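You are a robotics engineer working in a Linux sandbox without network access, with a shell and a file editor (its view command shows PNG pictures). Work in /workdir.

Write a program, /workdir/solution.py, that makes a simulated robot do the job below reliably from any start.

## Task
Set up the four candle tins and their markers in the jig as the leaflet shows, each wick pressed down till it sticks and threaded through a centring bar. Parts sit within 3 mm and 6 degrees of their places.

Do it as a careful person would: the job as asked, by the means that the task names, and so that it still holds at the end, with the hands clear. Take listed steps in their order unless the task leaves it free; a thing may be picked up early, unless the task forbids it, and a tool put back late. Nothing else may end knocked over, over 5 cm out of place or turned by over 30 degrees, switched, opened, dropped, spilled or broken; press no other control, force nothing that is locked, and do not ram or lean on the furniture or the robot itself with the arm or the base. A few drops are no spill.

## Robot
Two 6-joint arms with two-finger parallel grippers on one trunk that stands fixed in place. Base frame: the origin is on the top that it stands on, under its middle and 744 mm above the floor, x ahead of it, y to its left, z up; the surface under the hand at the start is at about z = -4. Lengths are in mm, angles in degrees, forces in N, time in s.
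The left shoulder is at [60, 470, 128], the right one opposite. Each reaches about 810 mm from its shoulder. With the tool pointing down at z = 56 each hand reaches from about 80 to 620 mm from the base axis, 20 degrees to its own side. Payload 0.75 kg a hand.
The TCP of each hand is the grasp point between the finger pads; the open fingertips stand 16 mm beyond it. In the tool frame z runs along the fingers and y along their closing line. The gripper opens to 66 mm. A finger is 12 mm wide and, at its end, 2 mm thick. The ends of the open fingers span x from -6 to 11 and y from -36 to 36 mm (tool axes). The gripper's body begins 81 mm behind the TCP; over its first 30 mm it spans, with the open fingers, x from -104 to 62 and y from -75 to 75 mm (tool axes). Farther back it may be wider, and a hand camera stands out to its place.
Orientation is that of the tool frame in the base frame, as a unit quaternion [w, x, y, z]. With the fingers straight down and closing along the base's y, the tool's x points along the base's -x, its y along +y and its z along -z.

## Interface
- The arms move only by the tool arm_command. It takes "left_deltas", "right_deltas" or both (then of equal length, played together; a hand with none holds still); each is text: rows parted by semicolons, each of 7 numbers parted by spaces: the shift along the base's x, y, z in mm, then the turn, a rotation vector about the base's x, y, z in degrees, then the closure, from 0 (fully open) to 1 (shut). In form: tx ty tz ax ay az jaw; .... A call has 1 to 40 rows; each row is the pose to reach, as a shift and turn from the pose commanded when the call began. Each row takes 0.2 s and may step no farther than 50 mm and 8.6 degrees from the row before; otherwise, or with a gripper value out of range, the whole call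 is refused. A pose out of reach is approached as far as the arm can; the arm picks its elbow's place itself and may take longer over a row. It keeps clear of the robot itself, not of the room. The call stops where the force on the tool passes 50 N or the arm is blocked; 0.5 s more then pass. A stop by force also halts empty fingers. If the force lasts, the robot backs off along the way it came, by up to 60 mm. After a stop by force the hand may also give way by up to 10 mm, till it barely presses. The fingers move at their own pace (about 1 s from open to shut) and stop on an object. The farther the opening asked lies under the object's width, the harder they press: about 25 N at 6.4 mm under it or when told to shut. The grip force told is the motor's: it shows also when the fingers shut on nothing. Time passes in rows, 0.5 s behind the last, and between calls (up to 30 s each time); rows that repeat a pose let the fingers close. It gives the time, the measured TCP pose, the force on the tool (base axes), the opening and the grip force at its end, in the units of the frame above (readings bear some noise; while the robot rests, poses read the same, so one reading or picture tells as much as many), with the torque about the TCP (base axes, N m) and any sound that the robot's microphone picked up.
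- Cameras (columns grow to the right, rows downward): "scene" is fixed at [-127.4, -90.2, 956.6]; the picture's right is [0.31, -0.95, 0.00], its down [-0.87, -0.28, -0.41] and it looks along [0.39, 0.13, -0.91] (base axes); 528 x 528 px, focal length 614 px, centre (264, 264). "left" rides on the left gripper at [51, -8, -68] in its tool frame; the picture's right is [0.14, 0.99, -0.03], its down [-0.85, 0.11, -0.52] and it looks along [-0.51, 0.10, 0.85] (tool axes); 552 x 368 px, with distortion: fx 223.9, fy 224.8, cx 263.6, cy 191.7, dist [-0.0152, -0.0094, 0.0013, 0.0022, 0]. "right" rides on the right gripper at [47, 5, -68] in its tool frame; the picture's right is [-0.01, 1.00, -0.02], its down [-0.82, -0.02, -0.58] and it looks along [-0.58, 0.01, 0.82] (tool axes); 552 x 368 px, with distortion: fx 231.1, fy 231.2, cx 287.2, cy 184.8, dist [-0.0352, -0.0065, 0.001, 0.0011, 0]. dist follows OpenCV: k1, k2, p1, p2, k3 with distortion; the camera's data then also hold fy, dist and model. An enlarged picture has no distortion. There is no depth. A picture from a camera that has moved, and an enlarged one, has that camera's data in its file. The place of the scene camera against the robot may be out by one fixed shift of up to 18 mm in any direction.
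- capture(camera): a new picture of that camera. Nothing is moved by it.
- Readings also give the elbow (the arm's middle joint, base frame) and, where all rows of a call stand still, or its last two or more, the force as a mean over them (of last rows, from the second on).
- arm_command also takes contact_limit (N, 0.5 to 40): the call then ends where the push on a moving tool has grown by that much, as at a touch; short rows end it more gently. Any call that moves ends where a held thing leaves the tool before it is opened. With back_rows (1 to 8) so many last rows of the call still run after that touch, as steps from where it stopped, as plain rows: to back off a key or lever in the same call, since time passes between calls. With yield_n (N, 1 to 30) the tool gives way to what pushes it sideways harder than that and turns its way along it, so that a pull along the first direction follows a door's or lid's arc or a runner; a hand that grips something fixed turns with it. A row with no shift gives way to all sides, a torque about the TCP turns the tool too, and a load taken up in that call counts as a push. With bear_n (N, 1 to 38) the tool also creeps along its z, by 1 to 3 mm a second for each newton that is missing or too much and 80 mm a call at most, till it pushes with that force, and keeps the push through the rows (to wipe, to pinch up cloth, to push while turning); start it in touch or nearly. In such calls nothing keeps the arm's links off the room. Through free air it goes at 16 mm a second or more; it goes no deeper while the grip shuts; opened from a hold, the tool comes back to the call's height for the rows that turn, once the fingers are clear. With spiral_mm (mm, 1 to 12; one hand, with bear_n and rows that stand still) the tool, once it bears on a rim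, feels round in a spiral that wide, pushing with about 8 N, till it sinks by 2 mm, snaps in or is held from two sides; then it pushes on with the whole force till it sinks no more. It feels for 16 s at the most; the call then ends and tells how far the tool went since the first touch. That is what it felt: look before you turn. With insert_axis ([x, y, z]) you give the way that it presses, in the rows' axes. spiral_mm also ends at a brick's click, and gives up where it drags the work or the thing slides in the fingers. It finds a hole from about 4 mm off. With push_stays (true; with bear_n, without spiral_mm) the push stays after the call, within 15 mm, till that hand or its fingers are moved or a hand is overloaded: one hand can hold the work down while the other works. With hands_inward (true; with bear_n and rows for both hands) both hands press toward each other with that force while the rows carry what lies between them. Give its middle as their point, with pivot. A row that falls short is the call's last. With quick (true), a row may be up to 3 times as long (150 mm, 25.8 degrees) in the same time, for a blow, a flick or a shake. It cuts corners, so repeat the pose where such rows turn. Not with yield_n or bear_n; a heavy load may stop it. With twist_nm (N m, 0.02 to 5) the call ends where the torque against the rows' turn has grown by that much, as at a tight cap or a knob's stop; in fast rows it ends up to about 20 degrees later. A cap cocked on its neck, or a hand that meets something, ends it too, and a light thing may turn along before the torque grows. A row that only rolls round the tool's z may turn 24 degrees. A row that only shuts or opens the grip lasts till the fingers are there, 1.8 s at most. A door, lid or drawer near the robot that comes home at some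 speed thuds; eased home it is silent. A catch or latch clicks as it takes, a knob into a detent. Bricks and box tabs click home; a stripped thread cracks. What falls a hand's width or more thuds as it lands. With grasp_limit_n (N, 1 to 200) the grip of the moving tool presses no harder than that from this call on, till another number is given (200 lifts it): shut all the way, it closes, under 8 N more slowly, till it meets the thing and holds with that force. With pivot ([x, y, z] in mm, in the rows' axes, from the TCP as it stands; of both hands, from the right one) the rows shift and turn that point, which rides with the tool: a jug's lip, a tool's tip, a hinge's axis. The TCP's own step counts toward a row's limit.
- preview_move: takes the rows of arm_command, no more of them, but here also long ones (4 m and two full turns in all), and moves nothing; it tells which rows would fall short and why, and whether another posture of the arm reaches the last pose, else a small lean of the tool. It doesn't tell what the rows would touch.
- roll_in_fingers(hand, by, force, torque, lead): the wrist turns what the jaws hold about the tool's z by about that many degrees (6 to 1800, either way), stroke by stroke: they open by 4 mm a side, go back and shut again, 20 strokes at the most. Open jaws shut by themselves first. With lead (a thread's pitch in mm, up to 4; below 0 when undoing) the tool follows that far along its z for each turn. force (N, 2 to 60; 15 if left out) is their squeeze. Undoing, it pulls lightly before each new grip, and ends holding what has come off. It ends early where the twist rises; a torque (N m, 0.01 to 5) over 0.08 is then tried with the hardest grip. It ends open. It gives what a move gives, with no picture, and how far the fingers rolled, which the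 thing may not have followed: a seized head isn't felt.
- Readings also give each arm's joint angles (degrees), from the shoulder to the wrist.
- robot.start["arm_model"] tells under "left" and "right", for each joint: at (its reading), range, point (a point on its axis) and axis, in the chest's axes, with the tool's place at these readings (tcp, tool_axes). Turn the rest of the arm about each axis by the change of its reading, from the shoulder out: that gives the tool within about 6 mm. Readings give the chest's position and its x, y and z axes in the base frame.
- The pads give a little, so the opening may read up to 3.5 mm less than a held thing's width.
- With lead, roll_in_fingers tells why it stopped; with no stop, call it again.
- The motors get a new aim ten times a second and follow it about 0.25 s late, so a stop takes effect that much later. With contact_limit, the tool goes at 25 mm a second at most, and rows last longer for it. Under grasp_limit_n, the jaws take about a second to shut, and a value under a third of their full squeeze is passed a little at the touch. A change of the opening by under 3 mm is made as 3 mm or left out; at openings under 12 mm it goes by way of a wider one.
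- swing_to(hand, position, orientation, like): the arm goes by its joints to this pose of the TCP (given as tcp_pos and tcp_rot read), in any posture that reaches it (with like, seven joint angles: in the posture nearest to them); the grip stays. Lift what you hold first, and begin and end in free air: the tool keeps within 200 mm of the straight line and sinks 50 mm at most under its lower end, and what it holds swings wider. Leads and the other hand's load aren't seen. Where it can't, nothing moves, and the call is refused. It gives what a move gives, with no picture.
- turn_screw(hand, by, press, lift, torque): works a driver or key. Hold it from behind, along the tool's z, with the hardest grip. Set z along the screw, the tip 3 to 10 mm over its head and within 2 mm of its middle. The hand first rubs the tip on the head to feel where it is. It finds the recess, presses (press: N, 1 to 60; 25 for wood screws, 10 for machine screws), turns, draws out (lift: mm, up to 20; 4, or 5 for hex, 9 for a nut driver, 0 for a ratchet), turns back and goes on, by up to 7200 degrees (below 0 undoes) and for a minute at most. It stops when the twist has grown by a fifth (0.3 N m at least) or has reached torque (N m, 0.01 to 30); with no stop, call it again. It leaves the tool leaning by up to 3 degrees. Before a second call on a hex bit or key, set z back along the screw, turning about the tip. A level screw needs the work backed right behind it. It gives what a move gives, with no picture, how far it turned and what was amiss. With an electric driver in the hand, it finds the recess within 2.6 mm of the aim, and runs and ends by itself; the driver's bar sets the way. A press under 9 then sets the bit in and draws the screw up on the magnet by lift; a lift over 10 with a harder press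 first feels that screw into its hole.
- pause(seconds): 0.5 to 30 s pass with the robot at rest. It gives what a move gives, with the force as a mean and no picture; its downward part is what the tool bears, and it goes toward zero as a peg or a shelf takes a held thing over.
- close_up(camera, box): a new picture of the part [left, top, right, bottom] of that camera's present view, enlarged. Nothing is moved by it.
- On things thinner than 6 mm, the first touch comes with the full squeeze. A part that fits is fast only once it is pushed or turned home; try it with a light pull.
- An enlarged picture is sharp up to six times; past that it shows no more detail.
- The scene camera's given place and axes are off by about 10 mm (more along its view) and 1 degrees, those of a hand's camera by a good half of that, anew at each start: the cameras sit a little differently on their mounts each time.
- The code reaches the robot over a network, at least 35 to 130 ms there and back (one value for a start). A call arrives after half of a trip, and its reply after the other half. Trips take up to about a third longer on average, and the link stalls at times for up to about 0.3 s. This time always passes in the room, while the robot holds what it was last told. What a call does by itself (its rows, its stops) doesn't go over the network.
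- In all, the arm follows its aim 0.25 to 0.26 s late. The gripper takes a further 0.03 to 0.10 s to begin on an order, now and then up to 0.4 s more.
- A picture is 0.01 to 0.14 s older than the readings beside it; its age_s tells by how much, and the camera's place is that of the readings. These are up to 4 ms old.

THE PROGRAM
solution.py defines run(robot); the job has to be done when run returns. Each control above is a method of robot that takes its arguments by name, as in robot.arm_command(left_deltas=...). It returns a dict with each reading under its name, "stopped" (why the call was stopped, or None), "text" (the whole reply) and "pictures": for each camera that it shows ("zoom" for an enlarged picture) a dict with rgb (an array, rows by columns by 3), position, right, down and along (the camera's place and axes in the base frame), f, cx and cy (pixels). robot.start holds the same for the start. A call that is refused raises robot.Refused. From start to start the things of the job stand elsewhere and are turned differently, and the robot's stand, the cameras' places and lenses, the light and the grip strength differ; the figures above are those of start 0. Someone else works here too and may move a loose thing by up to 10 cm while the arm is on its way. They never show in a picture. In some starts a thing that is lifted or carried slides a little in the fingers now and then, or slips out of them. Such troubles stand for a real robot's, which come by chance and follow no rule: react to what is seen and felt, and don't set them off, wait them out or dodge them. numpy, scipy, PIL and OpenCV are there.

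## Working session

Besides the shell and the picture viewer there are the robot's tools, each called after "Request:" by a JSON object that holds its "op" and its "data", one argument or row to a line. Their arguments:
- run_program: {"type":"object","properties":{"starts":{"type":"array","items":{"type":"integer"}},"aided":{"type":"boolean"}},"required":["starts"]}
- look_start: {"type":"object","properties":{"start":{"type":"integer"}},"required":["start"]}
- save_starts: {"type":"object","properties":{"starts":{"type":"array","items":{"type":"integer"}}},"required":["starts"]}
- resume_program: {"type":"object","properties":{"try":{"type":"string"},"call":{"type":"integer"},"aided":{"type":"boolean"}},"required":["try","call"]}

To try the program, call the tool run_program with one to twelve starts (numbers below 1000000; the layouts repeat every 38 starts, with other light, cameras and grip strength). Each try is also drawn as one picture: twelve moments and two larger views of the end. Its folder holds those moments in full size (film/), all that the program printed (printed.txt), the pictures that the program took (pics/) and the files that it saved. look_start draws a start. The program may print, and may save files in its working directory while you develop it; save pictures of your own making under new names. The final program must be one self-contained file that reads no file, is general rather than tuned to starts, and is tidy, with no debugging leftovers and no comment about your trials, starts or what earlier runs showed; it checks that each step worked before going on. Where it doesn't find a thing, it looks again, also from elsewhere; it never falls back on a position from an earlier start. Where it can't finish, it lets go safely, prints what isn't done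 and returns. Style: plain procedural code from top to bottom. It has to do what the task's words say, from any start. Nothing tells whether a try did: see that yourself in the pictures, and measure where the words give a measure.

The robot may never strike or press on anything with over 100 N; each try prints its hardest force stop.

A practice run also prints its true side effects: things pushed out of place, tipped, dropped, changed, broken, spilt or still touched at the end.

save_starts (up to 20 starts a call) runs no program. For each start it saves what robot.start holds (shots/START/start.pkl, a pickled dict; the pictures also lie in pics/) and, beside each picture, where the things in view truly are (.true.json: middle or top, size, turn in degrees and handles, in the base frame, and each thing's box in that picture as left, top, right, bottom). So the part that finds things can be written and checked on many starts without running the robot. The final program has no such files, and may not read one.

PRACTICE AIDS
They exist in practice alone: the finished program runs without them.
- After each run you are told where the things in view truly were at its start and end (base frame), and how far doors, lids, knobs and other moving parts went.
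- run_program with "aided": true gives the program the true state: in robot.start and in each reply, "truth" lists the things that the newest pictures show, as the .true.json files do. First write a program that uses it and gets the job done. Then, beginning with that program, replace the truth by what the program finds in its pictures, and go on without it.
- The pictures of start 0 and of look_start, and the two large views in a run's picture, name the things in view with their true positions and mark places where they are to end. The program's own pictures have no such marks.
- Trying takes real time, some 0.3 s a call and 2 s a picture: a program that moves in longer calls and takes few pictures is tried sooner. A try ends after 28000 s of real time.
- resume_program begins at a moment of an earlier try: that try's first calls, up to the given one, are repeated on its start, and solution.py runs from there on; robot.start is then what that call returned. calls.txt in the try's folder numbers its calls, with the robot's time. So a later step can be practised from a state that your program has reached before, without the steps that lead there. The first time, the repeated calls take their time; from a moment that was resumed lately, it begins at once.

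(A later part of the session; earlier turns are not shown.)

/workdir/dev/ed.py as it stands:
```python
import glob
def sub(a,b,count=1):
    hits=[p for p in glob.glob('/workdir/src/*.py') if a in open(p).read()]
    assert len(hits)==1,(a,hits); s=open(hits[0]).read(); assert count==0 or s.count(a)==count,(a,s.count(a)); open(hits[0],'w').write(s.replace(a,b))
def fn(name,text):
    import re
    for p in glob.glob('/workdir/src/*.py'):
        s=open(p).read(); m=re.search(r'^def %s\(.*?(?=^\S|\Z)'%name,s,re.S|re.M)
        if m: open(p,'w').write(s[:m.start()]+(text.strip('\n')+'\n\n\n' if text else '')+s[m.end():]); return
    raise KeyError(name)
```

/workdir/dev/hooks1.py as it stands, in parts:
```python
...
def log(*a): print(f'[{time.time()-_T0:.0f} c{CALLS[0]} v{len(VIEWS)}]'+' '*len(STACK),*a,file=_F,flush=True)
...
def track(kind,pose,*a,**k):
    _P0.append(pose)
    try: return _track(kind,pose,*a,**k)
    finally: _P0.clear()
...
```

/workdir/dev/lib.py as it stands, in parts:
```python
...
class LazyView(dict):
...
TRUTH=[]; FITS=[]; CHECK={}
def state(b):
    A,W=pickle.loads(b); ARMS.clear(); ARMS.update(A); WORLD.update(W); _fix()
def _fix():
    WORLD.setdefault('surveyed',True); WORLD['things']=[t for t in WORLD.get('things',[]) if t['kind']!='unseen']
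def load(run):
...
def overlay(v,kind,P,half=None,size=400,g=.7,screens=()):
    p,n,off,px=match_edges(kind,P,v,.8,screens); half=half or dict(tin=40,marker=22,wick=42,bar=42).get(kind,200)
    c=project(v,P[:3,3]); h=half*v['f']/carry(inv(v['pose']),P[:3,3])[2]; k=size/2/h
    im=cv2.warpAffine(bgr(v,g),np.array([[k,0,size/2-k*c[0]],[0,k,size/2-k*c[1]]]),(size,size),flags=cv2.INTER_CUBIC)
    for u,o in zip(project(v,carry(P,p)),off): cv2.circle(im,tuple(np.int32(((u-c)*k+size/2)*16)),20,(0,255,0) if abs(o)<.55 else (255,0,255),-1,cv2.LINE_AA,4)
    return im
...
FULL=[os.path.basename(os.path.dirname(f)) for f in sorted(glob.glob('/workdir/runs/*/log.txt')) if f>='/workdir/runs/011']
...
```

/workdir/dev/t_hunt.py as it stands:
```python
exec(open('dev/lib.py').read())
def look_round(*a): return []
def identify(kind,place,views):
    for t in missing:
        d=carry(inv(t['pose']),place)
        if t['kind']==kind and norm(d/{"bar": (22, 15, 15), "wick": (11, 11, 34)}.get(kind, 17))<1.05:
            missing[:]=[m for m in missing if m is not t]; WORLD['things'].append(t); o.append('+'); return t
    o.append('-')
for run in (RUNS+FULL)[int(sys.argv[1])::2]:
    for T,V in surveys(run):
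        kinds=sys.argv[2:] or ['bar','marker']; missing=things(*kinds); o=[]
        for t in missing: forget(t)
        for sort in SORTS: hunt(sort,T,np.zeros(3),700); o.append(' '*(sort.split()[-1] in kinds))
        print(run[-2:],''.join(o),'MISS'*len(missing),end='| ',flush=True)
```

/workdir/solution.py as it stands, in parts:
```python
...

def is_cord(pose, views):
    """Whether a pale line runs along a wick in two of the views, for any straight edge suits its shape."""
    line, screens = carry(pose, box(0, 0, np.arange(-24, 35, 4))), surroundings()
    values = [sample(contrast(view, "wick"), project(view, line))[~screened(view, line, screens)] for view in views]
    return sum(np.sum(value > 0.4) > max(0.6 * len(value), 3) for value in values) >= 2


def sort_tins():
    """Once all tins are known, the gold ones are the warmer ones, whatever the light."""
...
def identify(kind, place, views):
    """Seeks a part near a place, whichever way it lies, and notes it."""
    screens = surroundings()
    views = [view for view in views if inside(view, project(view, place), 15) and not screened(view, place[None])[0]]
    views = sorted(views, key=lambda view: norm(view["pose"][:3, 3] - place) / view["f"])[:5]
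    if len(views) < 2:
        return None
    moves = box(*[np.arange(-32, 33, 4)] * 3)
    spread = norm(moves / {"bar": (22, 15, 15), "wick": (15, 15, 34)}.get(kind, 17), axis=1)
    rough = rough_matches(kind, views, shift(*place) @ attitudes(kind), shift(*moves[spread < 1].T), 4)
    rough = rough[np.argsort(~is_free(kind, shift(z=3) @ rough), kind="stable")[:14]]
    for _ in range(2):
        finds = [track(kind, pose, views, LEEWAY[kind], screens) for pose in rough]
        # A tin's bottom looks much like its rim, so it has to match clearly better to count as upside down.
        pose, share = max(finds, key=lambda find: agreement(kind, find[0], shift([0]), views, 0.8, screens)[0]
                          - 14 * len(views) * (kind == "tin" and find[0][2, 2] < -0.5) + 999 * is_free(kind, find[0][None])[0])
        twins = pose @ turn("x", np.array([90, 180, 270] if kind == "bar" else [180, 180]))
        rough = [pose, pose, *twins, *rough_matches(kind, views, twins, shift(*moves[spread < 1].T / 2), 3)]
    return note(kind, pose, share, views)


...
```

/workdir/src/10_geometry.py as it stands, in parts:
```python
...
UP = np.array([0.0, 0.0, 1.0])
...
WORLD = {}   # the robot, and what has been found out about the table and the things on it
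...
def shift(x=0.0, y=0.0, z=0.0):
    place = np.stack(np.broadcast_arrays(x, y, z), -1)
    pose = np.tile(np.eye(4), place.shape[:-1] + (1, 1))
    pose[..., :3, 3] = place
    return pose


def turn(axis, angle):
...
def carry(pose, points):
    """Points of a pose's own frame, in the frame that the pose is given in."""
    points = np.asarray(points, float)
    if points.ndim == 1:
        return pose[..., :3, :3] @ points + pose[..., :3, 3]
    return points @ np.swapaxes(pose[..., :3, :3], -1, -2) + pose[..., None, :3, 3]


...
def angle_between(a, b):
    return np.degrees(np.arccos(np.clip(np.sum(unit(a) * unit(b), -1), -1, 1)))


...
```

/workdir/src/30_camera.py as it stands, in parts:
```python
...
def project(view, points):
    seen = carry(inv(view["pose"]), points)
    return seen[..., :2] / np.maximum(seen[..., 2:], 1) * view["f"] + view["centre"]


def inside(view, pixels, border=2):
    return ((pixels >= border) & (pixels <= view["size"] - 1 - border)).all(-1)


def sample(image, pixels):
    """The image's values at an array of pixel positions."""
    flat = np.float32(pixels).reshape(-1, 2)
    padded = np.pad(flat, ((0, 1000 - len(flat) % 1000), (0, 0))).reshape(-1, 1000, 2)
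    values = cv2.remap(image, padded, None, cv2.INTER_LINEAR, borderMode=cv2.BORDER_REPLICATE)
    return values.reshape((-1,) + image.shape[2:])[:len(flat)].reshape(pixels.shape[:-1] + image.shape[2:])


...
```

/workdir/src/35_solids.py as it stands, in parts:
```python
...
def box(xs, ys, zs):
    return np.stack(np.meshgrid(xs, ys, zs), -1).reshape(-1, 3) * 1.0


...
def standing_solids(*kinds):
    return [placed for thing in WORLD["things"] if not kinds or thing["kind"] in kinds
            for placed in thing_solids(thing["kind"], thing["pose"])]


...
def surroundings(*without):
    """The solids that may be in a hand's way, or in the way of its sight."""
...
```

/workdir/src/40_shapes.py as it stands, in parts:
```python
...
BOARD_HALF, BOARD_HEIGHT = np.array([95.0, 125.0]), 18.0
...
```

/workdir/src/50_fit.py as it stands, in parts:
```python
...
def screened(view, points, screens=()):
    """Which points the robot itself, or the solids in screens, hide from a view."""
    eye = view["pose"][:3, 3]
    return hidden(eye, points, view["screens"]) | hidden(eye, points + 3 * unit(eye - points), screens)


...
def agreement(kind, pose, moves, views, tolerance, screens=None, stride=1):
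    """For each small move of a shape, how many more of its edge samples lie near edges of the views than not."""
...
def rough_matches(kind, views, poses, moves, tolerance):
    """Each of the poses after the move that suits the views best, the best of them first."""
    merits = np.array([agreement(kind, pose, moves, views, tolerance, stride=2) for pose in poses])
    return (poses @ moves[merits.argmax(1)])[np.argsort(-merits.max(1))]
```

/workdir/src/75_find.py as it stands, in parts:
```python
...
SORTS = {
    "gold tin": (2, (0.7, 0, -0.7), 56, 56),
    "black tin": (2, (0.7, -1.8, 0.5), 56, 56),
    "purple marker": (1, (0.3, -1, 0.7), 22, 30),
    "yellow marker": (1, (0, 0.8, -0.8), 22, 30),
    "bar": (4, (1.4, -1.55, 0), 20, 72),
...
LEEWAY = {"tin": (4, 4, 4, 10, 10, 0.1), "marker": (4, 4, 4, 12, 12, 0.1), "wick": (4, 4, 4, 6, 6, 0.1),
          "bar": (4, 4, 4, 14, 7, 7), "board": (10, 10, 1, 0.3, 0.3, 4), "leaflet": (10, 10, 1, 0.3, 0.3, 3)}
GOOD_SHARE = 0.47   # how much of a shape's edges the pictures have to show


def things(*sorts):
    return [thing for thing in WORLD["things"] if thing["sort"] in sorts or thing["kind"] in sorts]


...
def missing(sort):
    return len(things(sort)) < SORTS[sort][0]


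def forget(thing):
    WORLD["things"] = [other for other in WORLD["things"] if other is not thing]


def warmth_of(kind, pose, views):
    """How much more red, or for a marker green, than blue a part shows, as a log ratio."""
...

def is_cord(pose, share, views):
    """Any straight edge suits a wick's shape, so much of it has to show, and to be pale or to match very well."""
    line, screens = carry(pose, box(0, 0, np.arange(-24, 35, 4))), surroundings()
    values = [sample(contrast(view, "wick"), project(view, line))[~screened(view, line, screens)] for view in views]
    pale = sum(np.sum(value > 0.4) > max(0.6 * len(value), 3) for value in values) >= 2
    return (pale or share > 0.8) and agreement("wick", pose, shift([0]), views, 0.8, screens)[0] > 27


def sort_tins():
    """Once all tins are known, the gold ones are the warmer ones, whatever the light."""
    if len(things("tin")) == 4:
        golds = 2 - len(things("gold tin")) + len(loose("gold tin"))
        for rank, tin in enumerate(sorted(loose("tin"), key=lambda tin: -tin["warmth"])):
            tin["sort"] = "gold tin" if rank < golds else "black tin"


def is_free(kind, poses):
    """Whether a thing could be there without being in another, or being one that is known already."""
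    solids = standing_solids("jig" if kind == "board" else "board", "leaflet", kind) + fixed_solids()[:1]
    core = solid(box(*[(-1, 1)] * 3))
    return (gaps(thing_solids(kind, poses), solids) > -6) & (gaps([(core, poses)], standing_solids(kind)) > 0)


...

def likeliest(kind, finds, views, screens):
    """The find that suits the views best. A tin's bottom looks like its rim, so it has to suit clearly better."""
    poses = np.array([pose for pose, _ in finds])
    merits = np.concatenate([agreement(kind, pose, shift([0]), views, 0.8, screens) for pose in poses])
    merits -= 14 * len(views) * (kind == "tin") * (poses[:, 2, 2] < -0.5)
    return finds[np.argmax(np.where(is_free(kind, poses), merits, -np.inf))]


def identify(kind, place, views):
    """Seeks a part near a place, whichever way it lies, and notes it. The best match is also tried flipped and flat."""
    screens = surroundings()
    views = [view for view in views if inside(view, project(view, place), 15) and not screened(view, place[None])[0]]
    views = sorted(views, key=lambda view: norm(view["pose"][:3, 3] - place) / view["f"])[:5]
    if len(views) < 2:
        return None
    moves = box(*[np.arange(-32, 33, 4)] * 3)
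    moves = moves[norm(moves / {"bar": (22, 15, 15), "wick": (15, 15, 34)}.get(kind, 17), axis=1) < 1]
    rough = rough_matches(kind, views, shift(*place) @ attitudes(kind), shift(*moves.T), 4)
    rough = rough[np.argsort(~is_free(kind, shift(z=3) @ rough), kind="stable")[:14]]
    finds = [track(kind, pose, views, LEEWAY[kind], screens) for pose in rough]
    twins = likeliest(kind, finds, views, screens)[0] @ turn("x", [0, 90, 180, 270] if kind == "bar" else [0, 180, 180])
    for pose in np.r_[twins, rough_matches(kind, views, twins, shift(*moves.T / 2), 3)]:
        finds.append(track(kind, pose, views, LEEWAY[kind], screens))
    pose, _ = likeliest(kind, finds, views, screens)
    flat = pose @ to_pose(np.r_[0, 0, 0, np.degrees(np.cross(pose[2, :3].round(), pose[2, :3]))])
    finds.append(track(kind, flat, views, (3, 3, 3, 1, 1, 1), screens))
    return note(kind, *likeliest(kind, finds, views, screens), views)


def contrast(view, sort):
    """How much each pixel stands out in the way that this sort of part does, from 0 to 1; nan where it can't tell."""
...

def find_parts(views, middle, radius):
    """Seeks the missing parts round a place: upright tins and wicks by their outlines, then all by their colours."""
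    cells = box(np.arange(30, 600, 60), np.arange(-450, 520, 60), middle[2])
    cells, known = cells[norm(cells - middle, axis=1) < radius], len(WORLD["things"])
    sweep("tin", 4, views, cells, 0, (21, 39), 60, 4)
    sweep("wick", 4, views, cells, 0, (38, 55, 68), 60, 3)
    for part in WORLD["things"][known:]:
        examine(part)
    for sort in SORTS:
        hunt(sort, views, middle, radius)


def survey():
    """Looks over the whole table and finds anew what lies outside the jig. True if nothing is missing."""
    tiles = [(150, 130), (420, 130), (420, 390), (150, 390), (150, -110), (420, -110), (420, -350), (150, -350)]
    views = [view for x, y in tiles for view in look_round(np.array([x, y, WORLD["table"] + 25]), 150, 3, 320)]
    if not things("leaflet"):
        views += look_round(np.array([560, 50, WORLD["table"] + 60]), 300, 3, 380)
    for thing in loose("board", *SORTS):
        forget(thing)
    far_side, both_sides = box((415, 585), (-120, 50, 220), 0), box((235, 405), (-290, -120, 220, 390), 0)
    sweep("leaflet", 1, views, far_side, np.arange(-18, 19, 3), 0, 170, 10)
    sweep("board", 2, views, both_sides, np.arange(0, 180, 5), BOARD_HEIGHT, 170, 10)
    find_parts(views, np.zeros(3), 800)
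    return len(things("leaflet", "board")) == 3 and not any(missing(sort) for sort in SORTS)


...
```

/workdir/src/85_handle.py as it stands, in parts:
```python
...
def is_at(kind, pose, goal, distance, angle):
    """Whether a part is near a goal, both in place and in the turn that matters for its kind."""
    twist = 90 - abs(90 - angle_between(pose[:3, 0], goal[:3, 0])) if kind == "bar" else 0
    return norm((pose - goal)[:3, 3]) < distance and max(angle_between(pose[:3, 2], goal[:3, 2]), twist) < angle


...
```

```bash
cd /workdir && export OMP_NUM_THREADS=1 OPENBLAS_NUM_THREADS=1 && python3 - <<'E'
exec(open('dev/ed.py').read())
fn('is_cord','''
def is_cord(pose, views):
    """Any straight edge suits a wick's shape, so much of it has to show, and more still if it isn't pale."""
    line, screens = carry(pose, box(0, 0, np.arange(-24, 35, 4))), surroundings()
    values = [sample(contrast(view, "wick"), project(view, line))[~screened(view, line, screens)] for view in views]
    pale = sum(np.sum(value > 0.4) > max(0.6 * len(value), 3) for value in values) >= 2
    return agreement("wick", pose, shift([0]), views, 0.8, screens)[0] > (27 if pale else 42)
''')
sub('is_cord(pose, share, views)','is_cord(pose, views)')
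fn('likeliest','')
fn('sweep','''
def ranked(kind, finds, views, screens):
    """The finds, by how well they suit the views. A tin's bottom looks like its rim, so upside down counts less."""
    poses = np.reshape([pose for pose, _ in finds], (-1, 4, 4))
    merits = np.ravel([agreement(kind, pose, shift([0]), views, 0.8, screens) for pose in poses])
    merits -= 14 * len(views) * (kind == "tin") * (poses[:, 2, 2] < -0.5)
    return [finds[index] for index in np.lexsort([-merits, ~is_free(kind, poses)])]


def sweep(kind, count, views, places, yaws, heights, cell, step):
    """Seeks upright things of a kind in square cells round the places, till there are so many."""
    if len(things(kind)) >= count or len(places) == 0:
        return
    steps, screens = np.arange(-cell / 2, cell / 2, step), standing_solids("jig", "leaflet", "tin")
    poses = (shift(*places.T[:2], WORLD["table"])[:, None] @ turn("z", yaws)).reshape(-1, 4, 4)
    poses = rough_matches(kind, views, poses, shift(*box(steps, steps, np.multiply(heights, WORLD["scale"])).T), step)
    finds = [track(kind, pose, views, LEEWAY[kind], screens) for pose in poses[is_free(kind, shift(z=15) @ poses)][:40]]
    for pose, share in ranked(kind, finds, views, screens):
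        if len(things(kind)) < count:
            note(kind, pose, share, views)
''')
sub('likeliest(kind, finds, views, screens)[0] @ turn("x", [0, 90, 180, 270] if kind == "bar" else [0, 180, 180])','pose @ turn("x", [0, 90, 180, 270] if kind == "bar" else [0, 180, 180])')
sub('    twins = pose @ turn','    pose, _ = ranked(kind, finds, views, screens)[0]\n    twins = pose @ turn')
sub('likeliest(kind, finds, views, screens)','ranked(kind, finds, views, screens)[0]',2)
E
cat > dev/t_sweep.py <<'E'
exec(open('dev/lib.py').read())
_note=note; _ranked=ranked
err=lambda kind,pose:min([norm((t['pose']-pose)[:2,3]) for t in FINAL if t['kind']==kind]+[999])
def note(kind,pose,share,views):
    r=_note(kind,pose,share,views); e=err(kind,pose)
    if r: o.append(f"{kind[0]}{share*100:.0f}"+(f'!{e:.0f}' if e>4 else ''))
    return r
def ranked(kind,finds,*a):
    o.append('(%.0f)'%max([100*s for p,s in finds if err(kind,p)>30]+[0])); return _ranked(kind,finds,*a)
def hunt(*a): pass
def examine(p): pass
def look_round(*a):
    r=Q[:3]; del Q[:3]; return r
for run in FULL[int(sys.argv[1])::2]:
    V=load(run); state(CHECK[min(k for k in CHECK if k[1]=='fill')]); FINAL=WORLD['things']
    c,n=min(k for k in CHECK if k[1]=='survey'); state(CHECK[c,n]); Q=[v for v in V if v['call']>c][:27 if run>='014' else 24]; o=[]; t=time.time()
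    survey()
    print(run,' '.join(o),len(WORLD['things']),f'{time.time()-t:.0f}s',flush=True)
E
(python3 dev/t_sweep.py 0 & python3 dev/t_sweep.py 1; wait) | sort
```

```text
011_start25 (62) l81 (50) b83 b72 (57) t73 t70 t68 t67 (45) w64 w60 w59 w69 12 36s
012_start10 (56) l79 (54) b94 b82 (54) t70 t62 t66 t70 (40) w86 w89 w80 w77 12 35s
012_start17 (43) l65 (47) b89 b74 (37) t72 t67 t62 t68 (39) w75 w79 w77 w74 12 35s
012_start20 (46) l82 (44) b92 b90 (55) t75 t73 t73 t68 (43) w74 w72 w65 w67 12 32s
013_start41 (53) l72 (47) b83 b69 (31) t67 t61 t64 t68 (41) w62 w61 w59 w64 12 30s
013_start44 (57) l78 (50) b84 b82 (35) t59 t59 t62 t70 (39) w78 w76 w72 w70 12 31s
013_start46 (37) l71 (55) b86 b71 (25) t58 t61 t53 t59 (45) w71 w74 w63 w62 12 36s
013_start50 (64) l88 (41) b91 b73 (37) t69 t69 t69 t62 (32) w83 w84 w80 11 35s
013_start52 (33) l77 (53) b97 b76 (29) t75 t74 t67 t75 (56) w80 w84 w76 w74 12 33s
013_start53 (43) l64 (44) b80 b74 (24) t53 t55 t64 t60 (32) w80 w66 w71 w81 12 34s
014_start12673 (60) l80 (50) b87 b73 (25) t59 t66 t65 t58 (52) w59 w62 w62 w61 12 42s
014_start1998 (55) l82 (50) b93 b82 (24) t72 t82 t75 t67 (35) w64 w66 w62 w73 12 41s
014_start29542 (58) l72 (45) b88 b68 (54) t65 t71 t73 t73 (54) w59 w61 w61 w68 12 37s
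014_start342059 (47) l79 (49) b78 b87 (53) t65 t67 t65 t58 (39) w54 w63 w63 w52 12 40s
014_start3838 (55) l81 (50) b86 b73 (52) t69 t73 t72 t72 (36) w61 w63 w61 w53 12 39s
014_start570018 (60) l81 (50) b94 b86 (50) t74 t70 t66 t73 (43) w76 w71 w69 w68 12 41s
014_start760442 (57) l84 (52) b91 b73 (54) t56 t59 t51 t50 (39) w58 w69 w57 w57 12 40s
014_start89119 (59) l77 (54) b92 b89 (55) t63 t71 t68 t62 (42) w67 w69 w60 w51 12 41s
015_start39 (21) l85 (47) b95 b80 (34) t54 t70 t59 t57 (35) w73 w60 w61 w66 12 37s
015_start40 (54) l79 (54) b92 b81 (32) t72 t65 t72 t70 (40) w73 w75 w78 w69 12 38s
015_start42 (50) l63 (49) b88 b69 (41) t68 t68 t73 t63 (42) w54 w52 w49 w52 12 39s
015_start43 (57) l79 (52) b85 b84 (25) t60 t59 t61 t57 (41) w62 w66 w53 11 38s
016_start45 (54) l82 (52) b93 b85 (50) t72 t74 t78 t75 (49) w67 w68 w63 w62 12 39s
016_start49 (58) l85 (53) b85 b83 (55) t62 t59 t75 t64 (45) w66 w61 w74 w65 12 39s
016_start51 (54) l83 (50) b85 b85 (52) t65 t68 t61 t65 (47) w63 w64 w64 w60 12 38s
```

```bash
cd /workdir && export OMP_NUM_THREADS=1 OPENBLAS_NUM_THREADS=1 && python3 - <<'E'
exec(open('dev/ed.py').read())
sub('''GOOD_SHARE = 0.47   # how much of a shape's edges the pictures have to show
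''','''# For things that are sought upright from afar: how many there are, the yaws and heights to try, the
# width of a cell, the step within it, and the share of the edges that has to be met.
UPRIGHT = {
    "leaflet": (1, np.arange(-18, 19, 3), 0, 170, 10, 0.5),
    "board": (2, np.arange(0, 180, 5), BOARD_HEIGHT, 170, 10, 0.55),
    "tin": (4, 0, (21, 39), 60, 4, 0.42),
    "wick": (4, 0, (38, 55, 68), 60, 3, 0.38),
}
GOOD_SHARE = 0.47   # the same share, from close by
''')
fn('note','''
def note(kind, pose, views):
    """Adds a thing that has been found to the world, if the find is sound."""
    if not is_free(kind, pose[None])[0] or kind == "wick" and not is_cord(pose, views):
        return None
    thing = dict(kind=kind, sort=kind, pose=pose, warmth=warmth_of(kind, pose, views))
    if kind == "tin":
        thing["sort"] = "gold tin" if thing["warmth"] > 0.5 else "black tin"
    if kind == "marker":
        thing["sort"] = "yellow marker" if thing["warmth"] > 0.3 else "purple marker"
    WORLD["things"].append(thing)
    sort_tins()
    return thing
''')
fn('sweep','''
def sweep(kind, views, places):
    """Seeks upright things of a kind in square cells round the places, till none is missing."""
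    count, yaws, heights, cell, step, least_share = UPRIGHT[kind]
    if len(things(kind)) >= count or len(places) == 0:
        return
    steps, screens = np.arange(-cell / 2, cell / 2, step), standing_solids("jig", "leaflet", "tin")
    poses = (shift(*places.T[:2], WORLD["table"])[:, None] @ turn("z", yaws)).reshape(-1, 4, 4)
    poses = rough_matches(kind, views, poses, shift(*box(steps, steps, np.multiply(heights, WORLD["scale"])).T), step)
    poses = poses[is_free(kind, shift(z=15) @ poses)][:40]
    finds = [track(kind, pose, views, LEEWAY[kind], screens) for pose in poses]
    for pose, share in ranked(kind, finds, views, screens):
        if share > least_share and len(things(kind)) < count:
            note(kind, pose, views)
''')
sub('''    return note(kind, *ranked(kind, finds, views, screens)[0], views)
''','''    pose, share = ranked(kind, finds, views, screens)[0]
    return note(kind, pose, views) if share > GOOD_SHARE else None
''')
sub('''    sweep("tin", 4, views, cells, 0, (21, 39), 60, 4)
    sweep("wick", 4, views, cells, 0, (38, 55, 68), 60, 3)
''','''    sweep("tin", views, cells)
    sweep("wick", views, cells)
''')
sub('''    far_side, both_sides = box((415, 585), (-120, 50, 220), 0), box((235, 405), (-290, -120, 220, 390), 0)
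    sweep("leaflet", 1, views, far_side, np.arange(-18, 19, 3), 0, 170, 10)
    sweep("board", 2, views, both_sides, np.arange(0, 180, 5), BOARD_HEIGHT, 170, 10)
''','''    sweep("leaflet", views, FAR_SIDE)
    sweep("board", views, BOTH_SIDES)
''')
sub('''    tiles = [(150, 130), (420, 130), (420, 390), (150, 390), (150, -110), (420, -110), (420, -350), (150, -350)]
    views = [view for x, y in tiles for''','''    views = [view for x, y in TILES for''')
sub('''    cells = box(np.arange(30, 600, 60), np.arange(-450, 520, 60), middle[2])
    cells, known = cells[norm(cells - middle, axis=1) < radius], len(WORLD["things"])
''','''    cells, known = WHOLE_TABLE[norm((WHOLE_TABLE - middle)[:, :2], axis=1) < radius], len(WORLD["things"])
''')
sub('''GOOD_SHARE = 0.47   # the same share, from close by
''','''GOOD_SHARE = 0.47   # the same share, from close by
# The middles of the tiles in which the table is pictured, and of the cells in which it is searched.
TILES = [(150, 130), (420, 130), (420, 390), (150, 390), (150, -110), (420, -110), (420, -350), (150, -350)]
WHOLE_TABLE = box(np.arange(30, 600, 60), np.arange(-450, 520, 60), 0)
FAR_SIDE, BOTH_SIDES = box((415, 585), (-120, 50, 220), 0), box((235, 405), (-290, -120, 220, 390), 0)
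''')
E
sed -i 's/^def note(kind,pose,share,views):/def note(kind,pose,views):/; s/r=_note(kind,pose,share,views); e=err/r=_note(kind,pose,views); e=err/; s/{share\*100:.0f}//' dev/t_sweep.py
(python3 dev/t_sweep.py 0 & python3 dev/t_sweep.py 1; wait) | sort | sed 's/([0-9]*) //g' | awk '{print}' | grep -v "l b b t t t t w w w w 12"; echo done
```

```text
013_start50 l b b t t t t w w w 11 36s
done
```

```bash
cd /workdir && export OMP_NUM_THREADS=1 OPENBLAS_NUM_THREADS=1 && cat > dev/t_idlog.py <<'E'
exec(open('dev/lib.py').read())
import re
_cord=is_cord; A=[]
def is_cord(pose,views):
    A.append(agreement("wick", pose, shift([0]), views, 0.8, surroundings())[0]); return _cord(pose,views)
for run in [r for r in FULL if r<'016'][int(sys.argv[1])::2]:
    V=load(run); first=min(k for k in CHECK if k[1]=='fill'); o=[]; A.clear(); n=0
    for l in open(f'runs/{run}/log.txt'):
        m=re.match(r'\[\d+ c(\d+) v(\d+)\] +identify (\w+) \[(.*?)\] #3 = (.*)',l)
        if not m or int(m[1])>first[0] or m[5]=='None' or n>=14: continue
        state(CHECK[first]); kind=m[3]; place=np.array(m[4].split(),float); n+=1
        t=min(things(kind),key=lambda t:norm(t['pose'][:3,3]-place)); forget(t)
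        r=identify(kind,place,[LazyView(v) for v in V[int(m[2])-3:int(m[2])]])
        if r is None or not is_at(kind,r['pose'],t['pose'],1.2,2) or r['sort']!=t['sort']: o.append(f"c{m[1]} {kind} "+('None' if r is None else f"{norm((r['pose']-t['pose'])[:3,3]):.1f}mm t{angle_between(t['pose'][:3,2],UP):.1f}->{angle_between(r['pose'][:3,2],UP):.1f}"))
    print(run,n,f'minagr {min(A):.0f}',*o,flush=True)
E
(python3 dev/t_idlog.py 0 > /tmp/l0.txt 2>&1 & python3 dev/t_idlog.py 1 > /tmp/l1.txt 2>&1; wait); sort /tmp/l0.txt /tmp/l1.txt
```

```text
                                                                     ~~~^^^^^^^^^^
                                                                     ~~~^^^^^^^^^^
                               ~~~~~~^^^^^^^^^^^^^^^^^^^^^^^^^^^^^^^^^^^^^^^^^^^^^^
                               ~~~~~~^^^^^^^^^^^^^^^^^^^^^^^^^^^^^^^^^^^^^^^^^^^^^^
           ~~~~^^^^^^^^^^^^^^^^^^^
           ~~~~^^^^^^^^^^^^^^^^^^^
    for rank, tin in enumerate(sorted(loose("tin"), key=lambda tin: -tin["warmth"])):
    for rank, tin in enumerate(sorted(loose("tin"), key=lambda tin: -tin["warmth"])):
    for rank, tin in enumerate(sorted(loose("tin"), key=lambda tin: -tin["warmth"])):
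    for rank, tin in enumerate(sorted(loose("tin"), key=lambda tin: -tin["warmth"])):
    r=identify(kind,place,[LazyView(v) for v in V[int(m[2])-3:int(m[2])]])
    r=identify(kind,place,[LazyView(v) for v in V[int(m[2])-3:int(m[2])]])
    return note(kind, pose, views) if share > GOOD_SHARE else None
    return note(kind, pose, views) if share > GOOD_SHARE else None
    sort_tins()
    sort_tins()
    ~~~~~~~~~^^
    ~~~~~~~~~^^
  File "/workdir/dev/t_idlog.py", line 13, in <module>
  File "/workdir/dev/t_idlog.py", line 13, in <module>
  File "/workdir/src/75_find.py", line 147, in identify
  File "/workdir/src/75_find.py", line 147, in identify
  File "/workdir/src/75_find.py", line 68, in <lambda>
  File "/workdir/src/75_find.py", line 68, in <lambda>
  File "/workdir/src/75_find.py", line 68, in sort_tins
  File "/workdir/src/75_find.py", line 68, in sort_tins
  File "/workdir/src/75_find.py", line 89, in note
  File "/workdir/src/75_find.py", line 89, in note
KeyError: 'warmth'
KeyError: 'warmth'
Traceback (most recent call last):
Traceback (most recent call last):
```

```bash
cd /workdir && export OMP_NUM_THREADS=1 OPENBLAS_NUM_THREADS=1 && sed -i 's/missing/gone/g' dev/t_hunt.py && (python3 dev/t_hunt.py 0 wick > /tmp/h0.txt & python3 dev/t_hunt.py 1 wick > /tmp/h1.txt; wait); cat /tmp/h0.txt; echo; cat /tmp/h1.txt
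```

```text
17 ---++-+--+  | t1 -----+---  MISSMISSMISS| t4 --------  MISSMISSMISSMISS| t7 ---+-----  MISSMISSMISS| 11 ----+----  MISSMISSMISS| 23 -----+-+--  MISSMISS| 25 --------  MISSMISSMISSMISS| 17 -++-++  | 41 --------  MISSMISSMISSMISS| 46 -+-------  MISSMISSMISS| 46 ------+--  MISSMISSMISS| 52 ---+--+---  MISSMISS| 52 -------+++-  MISS| 73 --------  MISSMISSMISSMISS| 42 ---+----+-  MISSMISS| 38 --------  MISSMISSMISSMISS| 42 --+--+----  MISSMISS| 39 --------  MISSMISSMISSMISS| 39 --------  MISSMISSMISSMISS| 42 --------  MISSMISSMISSMISS| 45 --------  MISSMISSMISSMISS| 51 --+--+++  | 
13 ------+--  MISSMISSMISS| t2 ---+-+--+--  MISS| t5 ---+-----  MISSMISSMISS| 10 -----+-+--  MISSMISS| 20 ------+++--  MISS| 25 ----+-+---  MISSMISS| 10 ------+--  MISSMISSMISS| 20 -----+-+--  MISSMISS| 44 -------+-  MISSMISSMISS| 50 --+-++-+  | 50 --+--+----  MISSMISS| 53 ----++----  MISSMISS| 98 -----++--+-  MISS| 59 --+------  MISSMISSMISS| 18 -------+++-  MISS| 19 ----+----  MISSMISSMISS| 40 ---+--++---  MISS| 43 ------+--  MISSMISSMISS| 49 -+-+-+-----  MISS| 
```

```bash
cd /workdir && export OMP_NUM_THREADS=1 OPENBLAS_NUM_THREADS=1 && sed -i "s/^    WORLD.setdefault('surveyed',True);/    [t.setdefault('warmth',2.0*('gold' in t['sort'])) for t in WORLD.get('things',[])]; WORLD.setdefault('surveyed',True);/" dev/lib.py && python3 - <<'E'
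import json,glob,collections
C=collections.Counter()
for d in glob.glob('shots/*'):
    S={}
    for f in glob.glob(d+'/pics/*.true.json'):
        T=json.load(open(f)); T=T if isinstance(T,list) else T.get('things',T)
        for t in T: S[t['name'],tuple(t['centre'])]=t
    for t in S.values(): C[t['name'].split()[-1],round(t['tilt']/10)*10]+=1
print(sorted(C.items()))
E
(python3 dev/t_idlog.py 0 > /tmp/l0.txt 2>&1 & python3 dev/t_idlog.py 1 > /tmp/l1.txt 2>&1; wait); sort /tmp/l0.txt /tmp/l1.txt | tail -30
```

```text
[(('bar', 0), 80), (('bar', 10), 2), (('bar', 20), 2), (('bar', 30), 10), (('bar', 90), 8), (('bar', 180), 2), (('board', 0), 23), (('jig', 0), 26), (('leaflet', 0), 4), (('marker', 0), 46), (('marker', 90), 5), (('tin', 0), 101), (('tin', 20), 1), (('tin', 30), 2), (('wick', 0), 104)]
011_start25 14 minagr 50 c152 wick 1.3mm t1.3->1.4
012_start10 14 minagr 66
012_start17 14 minagr 68
012_start20 14 minagr 65
013_start41 14 minagr 57
013_start44 14 minagr 71
013_start46 14 minagr 71 c202 bar 0.5mm t1.2->1.1
013_start50 14 minagr 75
013_start52 14 minagr 69 c190 bar 1.3mm t0.1->0.7
013_start53 14 minagr 70
014_start12673 14 minagr 61
014_start1998 14 minagr 59
014_start29542 14 minagr 61
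014_start342059 14 minagr 71
014_start3838 14 minagr 55 c154 wick 1.7mm t0.1->0.9
014_start570018 14 minagr 74
014_start760442 14 minagr 73
014_start89119 14 minagr 75
015_start39 14 minagr 70 c164 wick 1.9mm t0.2->0.2 c190 bar 2.1mm t1.2->0.5 c208 bar 0.3mm t177.0->179.8
015_start40 14 minagr 69
015_start42 14 minagr 50
015_start43 14 minagr 64
```

```bash
cd /workdir && export OMP_NUM_THREADS=1 OPENBLAS_NUM_THREADS=1 && cat > dev/t_lying.py <<'E'
exec(open('dev/lib.py').read())
jobs=[]
for run in ['016_start45','016_start49','016_start51']:
    V=load(run); jobs+=[(run,k) for k in sorted(CHECK) if k[1] in('seek','survey') and k[0]>300]
cur=None
for run,(c,n) in jobs[int(sys.argv[1])::2]:
    if run!=cur: V=load(run); cur=run
    state(CHECK[c,n]); views=[LazyView(v) for v in V if v['call']>c][:4 if n=='seek' else 24]
    J=[x for t in TRUTH if t for x in t if x['name']=='wicking jig'][0]; off=WORLD['jig'][:3,3]-J['centre']-[0,0,15*WORLD['scale']]
    X={tuple(x['centre']):x for v in views for x in TRUTH[v['n']] if x['name'].endswith('wick') and all(norm(x['centre']+off-t['pose'][:3,3])>6 for t in things('wick'))}
    if not X: continue
    x=list(X.values())[-1]; p=x['centre']+off; t=time.time()
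    places=WHOLE_TABLE[norm((WHOLE_TABLE-p)[:,:2],axis=1)<(180 if n=='seek' else 999)]; step=3
    steps, screens = np.arange(-30, 30, step), surroundings()
    A,heights=(turn('z',np.arange(0,360,10))@turn('y',94.6),(4,22,34)) if x['tilt']>60 else (shift([0]),(38,55,68))
    poses = (shift(*places.T[:2], WORLD["table"])[:, None] @ A).reshape(-1, 4, 4)
    mv=box(steps, steps, np.multiply(heights, WORLD["scale"]))
    M=np.array([agreement('wick',q,shift(*(mv@q[:3,:3]).T),views,float(sys.argv[2]),stride=2) for q in poses])
    P=(shift(*mv[M.argmax(1)].T)@poses)[np.argsort(-M.max(1))]; P=P[is_free('wick',shift(z=15)@P)]
    rank=np.flatnonzero(norm(P[:,:3,3]-p,axis=1)<8)[:2]
    F=ranked('wick',[track('wick',q,views,LEEWAY['wick'],screens) for q in P[:40]],views,screens)
    ag=lambda q:agreement('wick',q,shift([0]),views,.8,screens)[0]
    tr=[(round(s,2),round(ag(q))) for q,s in F if norm(q[:3,3]-p)<15][:1]; fa=[(round(s,2),round(ag(q))) for q,s in F if min(norm(q[:3,3]-y['centre']-off) for y in X.values())>40][:1]
    print(run[-2:],c,n,'tilt',x['tilt'],f"z{p[2]-WORLD['table']:.0f}",'rank',rank,'true',np.array(tr).tolist(),'false',np.array(fa).tolist(),f'{time.time()-t:.0f}s',flush=True)
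E
(python3 dev/t_lying.py 0 2 > /tmp/l0.txt 2>&1 & python3 dev/t_lying.py 1 2 > /tmp/l1.txt 2>&1; wait); sort -k5,5n /tmp/l0.txt /tmp/l1.txt | tail -50
```

```text
45 1040 seek tilt 0 z57 rank [0] true [[0.86, 52.0]] false [[0.58, 19.0]] 2s
45 359 seek tilt 0 z64 rank [0] true [[0.77, 73.0]] false [[0.56, 12.0]] 3s
45 405 survey tilt 0 z64 rank [0] true [[0.72, 70.0]] false [[0.51, 1.0]] 11s
45 569 seek tilt 0 z57 rank [] true [] false [[0.49, 3.0]] 3s
45 622 survey tilt 0 z64 rank [ 0 61] true [[0.75, 79.0]] false [[0.41, 3.0]] 11s
45 948 seek tilt 0 z64 rank [0] true [[0.86, 65.0]] false [[0.61, 18.0]] 3s
49 1165 survey tilt 0 z36 rank [0 1] true [[0.85, 150.0]] false [[0.42, 8.0]] 11s
49 1345 seek tilt 0 z36 rank [0 1] true [[0.83, 59.0]] false [[0.35, 3.0]] 2s
49 1391 survey tilt 0 z36 rank [0 1] true [[0.78, 119.0]] false [[0.0, 2.0]] 12s
49 1499 seek tilt 0 z57 rank [0] true [[0.86, 54.0]] false [[0.0, 3.0]] 3s
49 358 seek tilt 0 z36 rank [0] true [[0.82, 81.0]] false [[0.0, 0.0]] 3s
49 400 seek tilt 0 z36 rank [0 2] true [[0.9, 78.0]] false [[0.68, 11.0]] 2s
49 444 survey tilt 0 z36 rank [0 2] true [[0.82, 144.0]] false [[0.0, 2.0]] 12s
51 1189 seek tilt 0 z38 rank [0 7] true [[0.88, 86.0]] false [[0.0, 3.0]] 3s
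51 1234 seek tilt 0 z60 rank [0] true [[0.9, 58.0]] false [[0.0, -1.0]] 3s
51 518 seek tilt 0 z60 rank [] true [[0.8, 49.0]] false [[0.0, 0.0]] 3s
51 546 seek tilt 0 z60 rank [] true [[0.88, 52.0]] false [[0.0, 0.0]] 3s
51 664 seek tilt 0 z38 rank [0] true [[0.92, 98.0]] false [[0.0, 1.0]] 3s
51 685 seek tilt 0 z38 rank [0] true [[0.9, 72.0]] false [[0.0, 0.0]] 2s
51 732 survey tilt 0 z38 rank [0] true [[0.8, 154.0]] false [[0.0, 0.0]] 11s
51 952 seek tilt 0 z68 rank [0] true [[0.8, 71.0]] false [[0.0, 0.0]] 3s
51 998 survey tilt 0 z68 rank [0] true [[0.79, 111.0]] false [[0.5, 4.0]] 11s
45 994 seek tilt 19 z56 rank [] true [[0.41, 1.0]] false [[0.34, 4.0]] 3s
45 813 seek tilt 43 z51 rank [] true [] false [[0.0, 0.0]] 3s
45 881 seek tilt 52 z47 rank [] true [] false [[0.0, 0.0]] 3s
45 1120 seek tilt 69 z19 rank [ 7 14] true [[0.68, 52.0]] false [[0.72, 50.0]] 8s
45 1148 seek tilt 90 z18 rank [0 1] true [[0.77, 100.0]] false [[0.6, 22.0]] 9s
49 1110 seek tilt 95 z21 rank [0 1] true [[0.84, 50.0]] false [[0.67, 35.0]] 5s
49 605 seek tilt 95 z3 rank [0 1] true [[0.69, 55.0]] false [[0.48, 18.0]] 9s
49 631 seek tilt 95 z3 rank [0 1] true [[0.89, 78.0]] false [[0.46, 21.0]] 9s
49 757 seek tilt 95 z3 rank [103 110] true [] false [[0.57, 23.0]] 4s
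49 802 survey tilt 95 z3 rank [0 4] true [[0.78, 130.0]] false [[0.63, 40.0]] 67s
51 376 seek tilt 95 z22 rank [0 2] true [[0.8, 91.0]] false [[0.77, 30.0]] 7s
51 418 seek tilt 95 z22 rank [0 6] true [[0.82, 95.0]] false [[0.73, 21.0]] 8s
51 445 seek tilt 95 z22 rank [0 7] true [[0.86, 88.0]] false [[0.69, 50.0]] 8s
```

```bash
cd /workdir && export OMP_NUM_THREADS=1 OPENBLAS_NUM_THREADS=1 && python3 - <<'E'
exec(open('dev/ed.py').read())
s=open('src/75_find.py').read()
a=s.index('# For things that are sought upright from afar'); b=s.index('GOOD_SHARE = ')
s=s[:a]+'''# For things that are sought by their outlines from afar: how many there are, the orientations and heights to
# try, the width of a cell, the step within it, and the share of the edges that has to be met.
SWEEPS = {
    "leaflet": (1, turn("z", np.arange(-18, 19, 3)), 0, 170, 10, 0.5),
    "board": (2, turn("z", np.arange(0, 180, 5)), BOARD_HEIGHT, 170, 10, 0.55),
    "standing tin": (4, np.eye(4), (21, 39), 60, 4, 0.42),
    "standing wick": (4, np.eye(4), (38, 55, 68), 60, 3, 0.38),
    "lying wick": (4, turn("z", np.arange(0, 360, 10)) @ turn("y", 94.6), (4, 22, 34), 60, 3, 0.5),
}
'''+s[b:]
open('src/75_find.py','w').write(s)
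fn('sweep','''
def sweep(what, views, places):
    """Seeks things by their outlines in square cells round the places, till none is missing. Gives the new ones."""
    kind, (count, turns, heights, cell, step, least_share) = what.split()[-1], SWEEPS[what]
    known = len(things(kind))
    if known >= count or len(places) == 0:
        return []
    steps, screens = np.arange(-cell / 2, cell / 2, step), surroundings()
    moves = shift(*box(steps, steps, np.multiply(heights, WORLD["scale"])).T)
    poses = (shift(*places.T[:2], WORLD["table"])[:, None] @ turns).reshape(-1, 4, 4)
    merits = np.array([agreement(kind, pose, inv(pose) @ moves @ pose, views, step - 1, stride=2) for pose in poses])
    poses = (moves[merits.argmax(1)] @ poses)[np.argsort(-merits.max(1))]
    poses = poses[is_free(kind, shift(z=15) @ poses)][:40]
    finds = [track(kind, pose, views, LEEWAY[kind], screens) for pose in poses]
    for pose, share in ranked(kind, finds, views, screens):
        if share > least_share and len(things(kind)) < count:
            note(kind, pose, views)
    return things(kind)[known:]
''')
fn('find_parts','''
def find_parts(views, middle, radius):
    """Seeks the missing parts round a place: tins and wicks by their outlines, then all by their colours."""
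    cells = WHOLE_TABLE[norm((WHOLE_TABLE - middle)[:, :2], axis=1) < radius]
    for what in ("standing tin", "standing wick", "lying wick"):
        for part in sweep(what, views, cells):
            examine(part)
    for sort in SORTS:
        hunt(sort, views, middle, radius)
''')
E
(python3 dev/t_sweep.py 0 & python3 dev/t_sweep.py 1; wait) 2>&1 | sort | sed 's/([0-9]*) //g' > /tmp/s.txt; grep -v "l b b t t t t w w w w 12" /tmp/s.txt; head -3 /tmp/s.txt; echo done
```

```text
Still running in the background as job /tmp/bash_jobs.1000/cea738d4faae (pid 5907).
```

```bash
cat /tmp/bash_jobs.1000/cea738d4faae/stdout; cat /tmp/s.txt | awk '{print $NF}' | tr '\n' ' '
```

```text
013_start50 l b b t t t t w w w w!132 12 116s
014_start3838 l b b t t t t w w w w!148 12 134s
011_start25 l b b t t t t w w w w 12 45s
012_start10 l b b t t t t w w w w 12 43s
012_start17 l b b t t t t w w w w 12 45s
done
45s 43s 45s 40s 44s 45s 46s 116s 45s 46s 57s 55s 55s 56s 134s 55s 53s 57s 53s 55s 57s 59s 55s 56s 54s 
```

```bash
cd /workdir && export OMP_NUM_THREADS=1 OPENBLAS_NUM_THREADS=1 && rm -f /tmp/m.png && cat > /tmp/a.py <<'E'
exec(open('dev/lib.py').read())
rows=[]
for run in ['013_start50','014_start3838']:
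    V=load(run); state(CHECK[min(k for k in CHECK if k[1]=='fill')]); W=things('wick')
    for t in things('wick','bar','marker'): forget(t)
    c,n=min(k for k in CHECK if k[1]=='survey'); views=[v for v in V if v['call']>c][:27 if run>='014' else 24]
    steps=np.arange(-30,30,3); moves = shift(*box(steps, steps, np.multiply((38,55,68), WORLD["scale"])).T); poses=shift(*WHOLE_TABLE.T[:2],WORLD['table'])
    merits = np.array([agreement('wick', pose, moves, views, 2, stride=2) for pose in poses]); P=(moves[merits.argmax(1)] @ poses)[np.argsort(-merits.max(1))]; S=surroundings(); R=[]
    for t in W:
        r=np.flatnonzero(norm((P-t['pose'])[:,:2,3],axis=1)<8)[:2]
        F=[track('wick',P[i],views,LEEWAY['wick'],S) for i in r]
        print(run,t['pose'][:3,3],r,[((P[i]-t['pose'])[:3,3].round(),(q-t['pose'])[:3,3].round(),round(s,2),agreement('wick',q,shift([0]),views,.8,S).round()) for i,(q,s) in zip(r,F)],agreement('wick',t['pose'],shift([0]),views,.8,S)); R.append(agreement('wick',t['pose'],shift([0]),views,.8,S)[0])
    t=W[np.argmin(R)]; rows.append(np.hstack([overlay(v,'wick',t['pose'],50,220) for v in ([v for v in views if inside(v,project(v,t['pose'][:3,3]))]*2)[:7]]))
cv2.imwrite('/tmp/m.png',np.vstack(rows))
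E
python3 /tmp/a.py
```

```text
013_start50 [ 242.82 -202.92   50.32] [ 0 73] [(array([ 0., -1.,  2.]), array([-0., -0., -0.]), np.float64(0.84), array([117.])), (array([-6.,  2.,  2.]), array([-0., -0., -0.]), np.float64(0.84), array([117.]))] [110.97]
013_start50 [ 300.7  -213.27   50.31] [1] [(array([-1.,  0.,  2.]), array([-0., -0., -1.]), np.float64(0.9), array([126.]))] [122.69]
013_start50 [ 417.03 -234.3    50.64] [2 3] [(array([-0.,  0.,  2.]), array([-0.,  0., -0.]), np.float64(0.82), array([120.])), (array([3., 0., 2.]), array([-0.,  0., -0.]), np.float64(0.82), array([120.]))] [124.95]
013_start50 [ 358.74 -223.77   50.49] [] [] [91.22]
014_start3838 [258.27 -96.02  45.11] [0] [(array([-0.,  0.,  2.]), array([-0., -0.,  0.]), np.float64(0.62), array([129.]))] [119.73]
014_start3838 [ 309.95 -117.24   45.46] [1] [(array([-1.,  0.,  2.]), array([ 0.,  0., -0.]), np.float64(0.64), array([115.]))] [115.95]
014_start3838 [ 361.83 -138.24   45.06] [2 7] [(array([-2.,  0.,  2.]), array([-1.,  0., -1.]), np.float64(0.64), array([90.])), (array([-5.,  0.,  2.]), array([-1.,  0., -1.]), np.float64(0.64), array([91.]))] [96.72]
014_start3838 [ 413.62 -158.88   44.51] [32] [(array([  6.,  -0., -13.]), array([ -0.,   1., -12.]), np.float64(0.53), array([28.]))] [77.84]
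```

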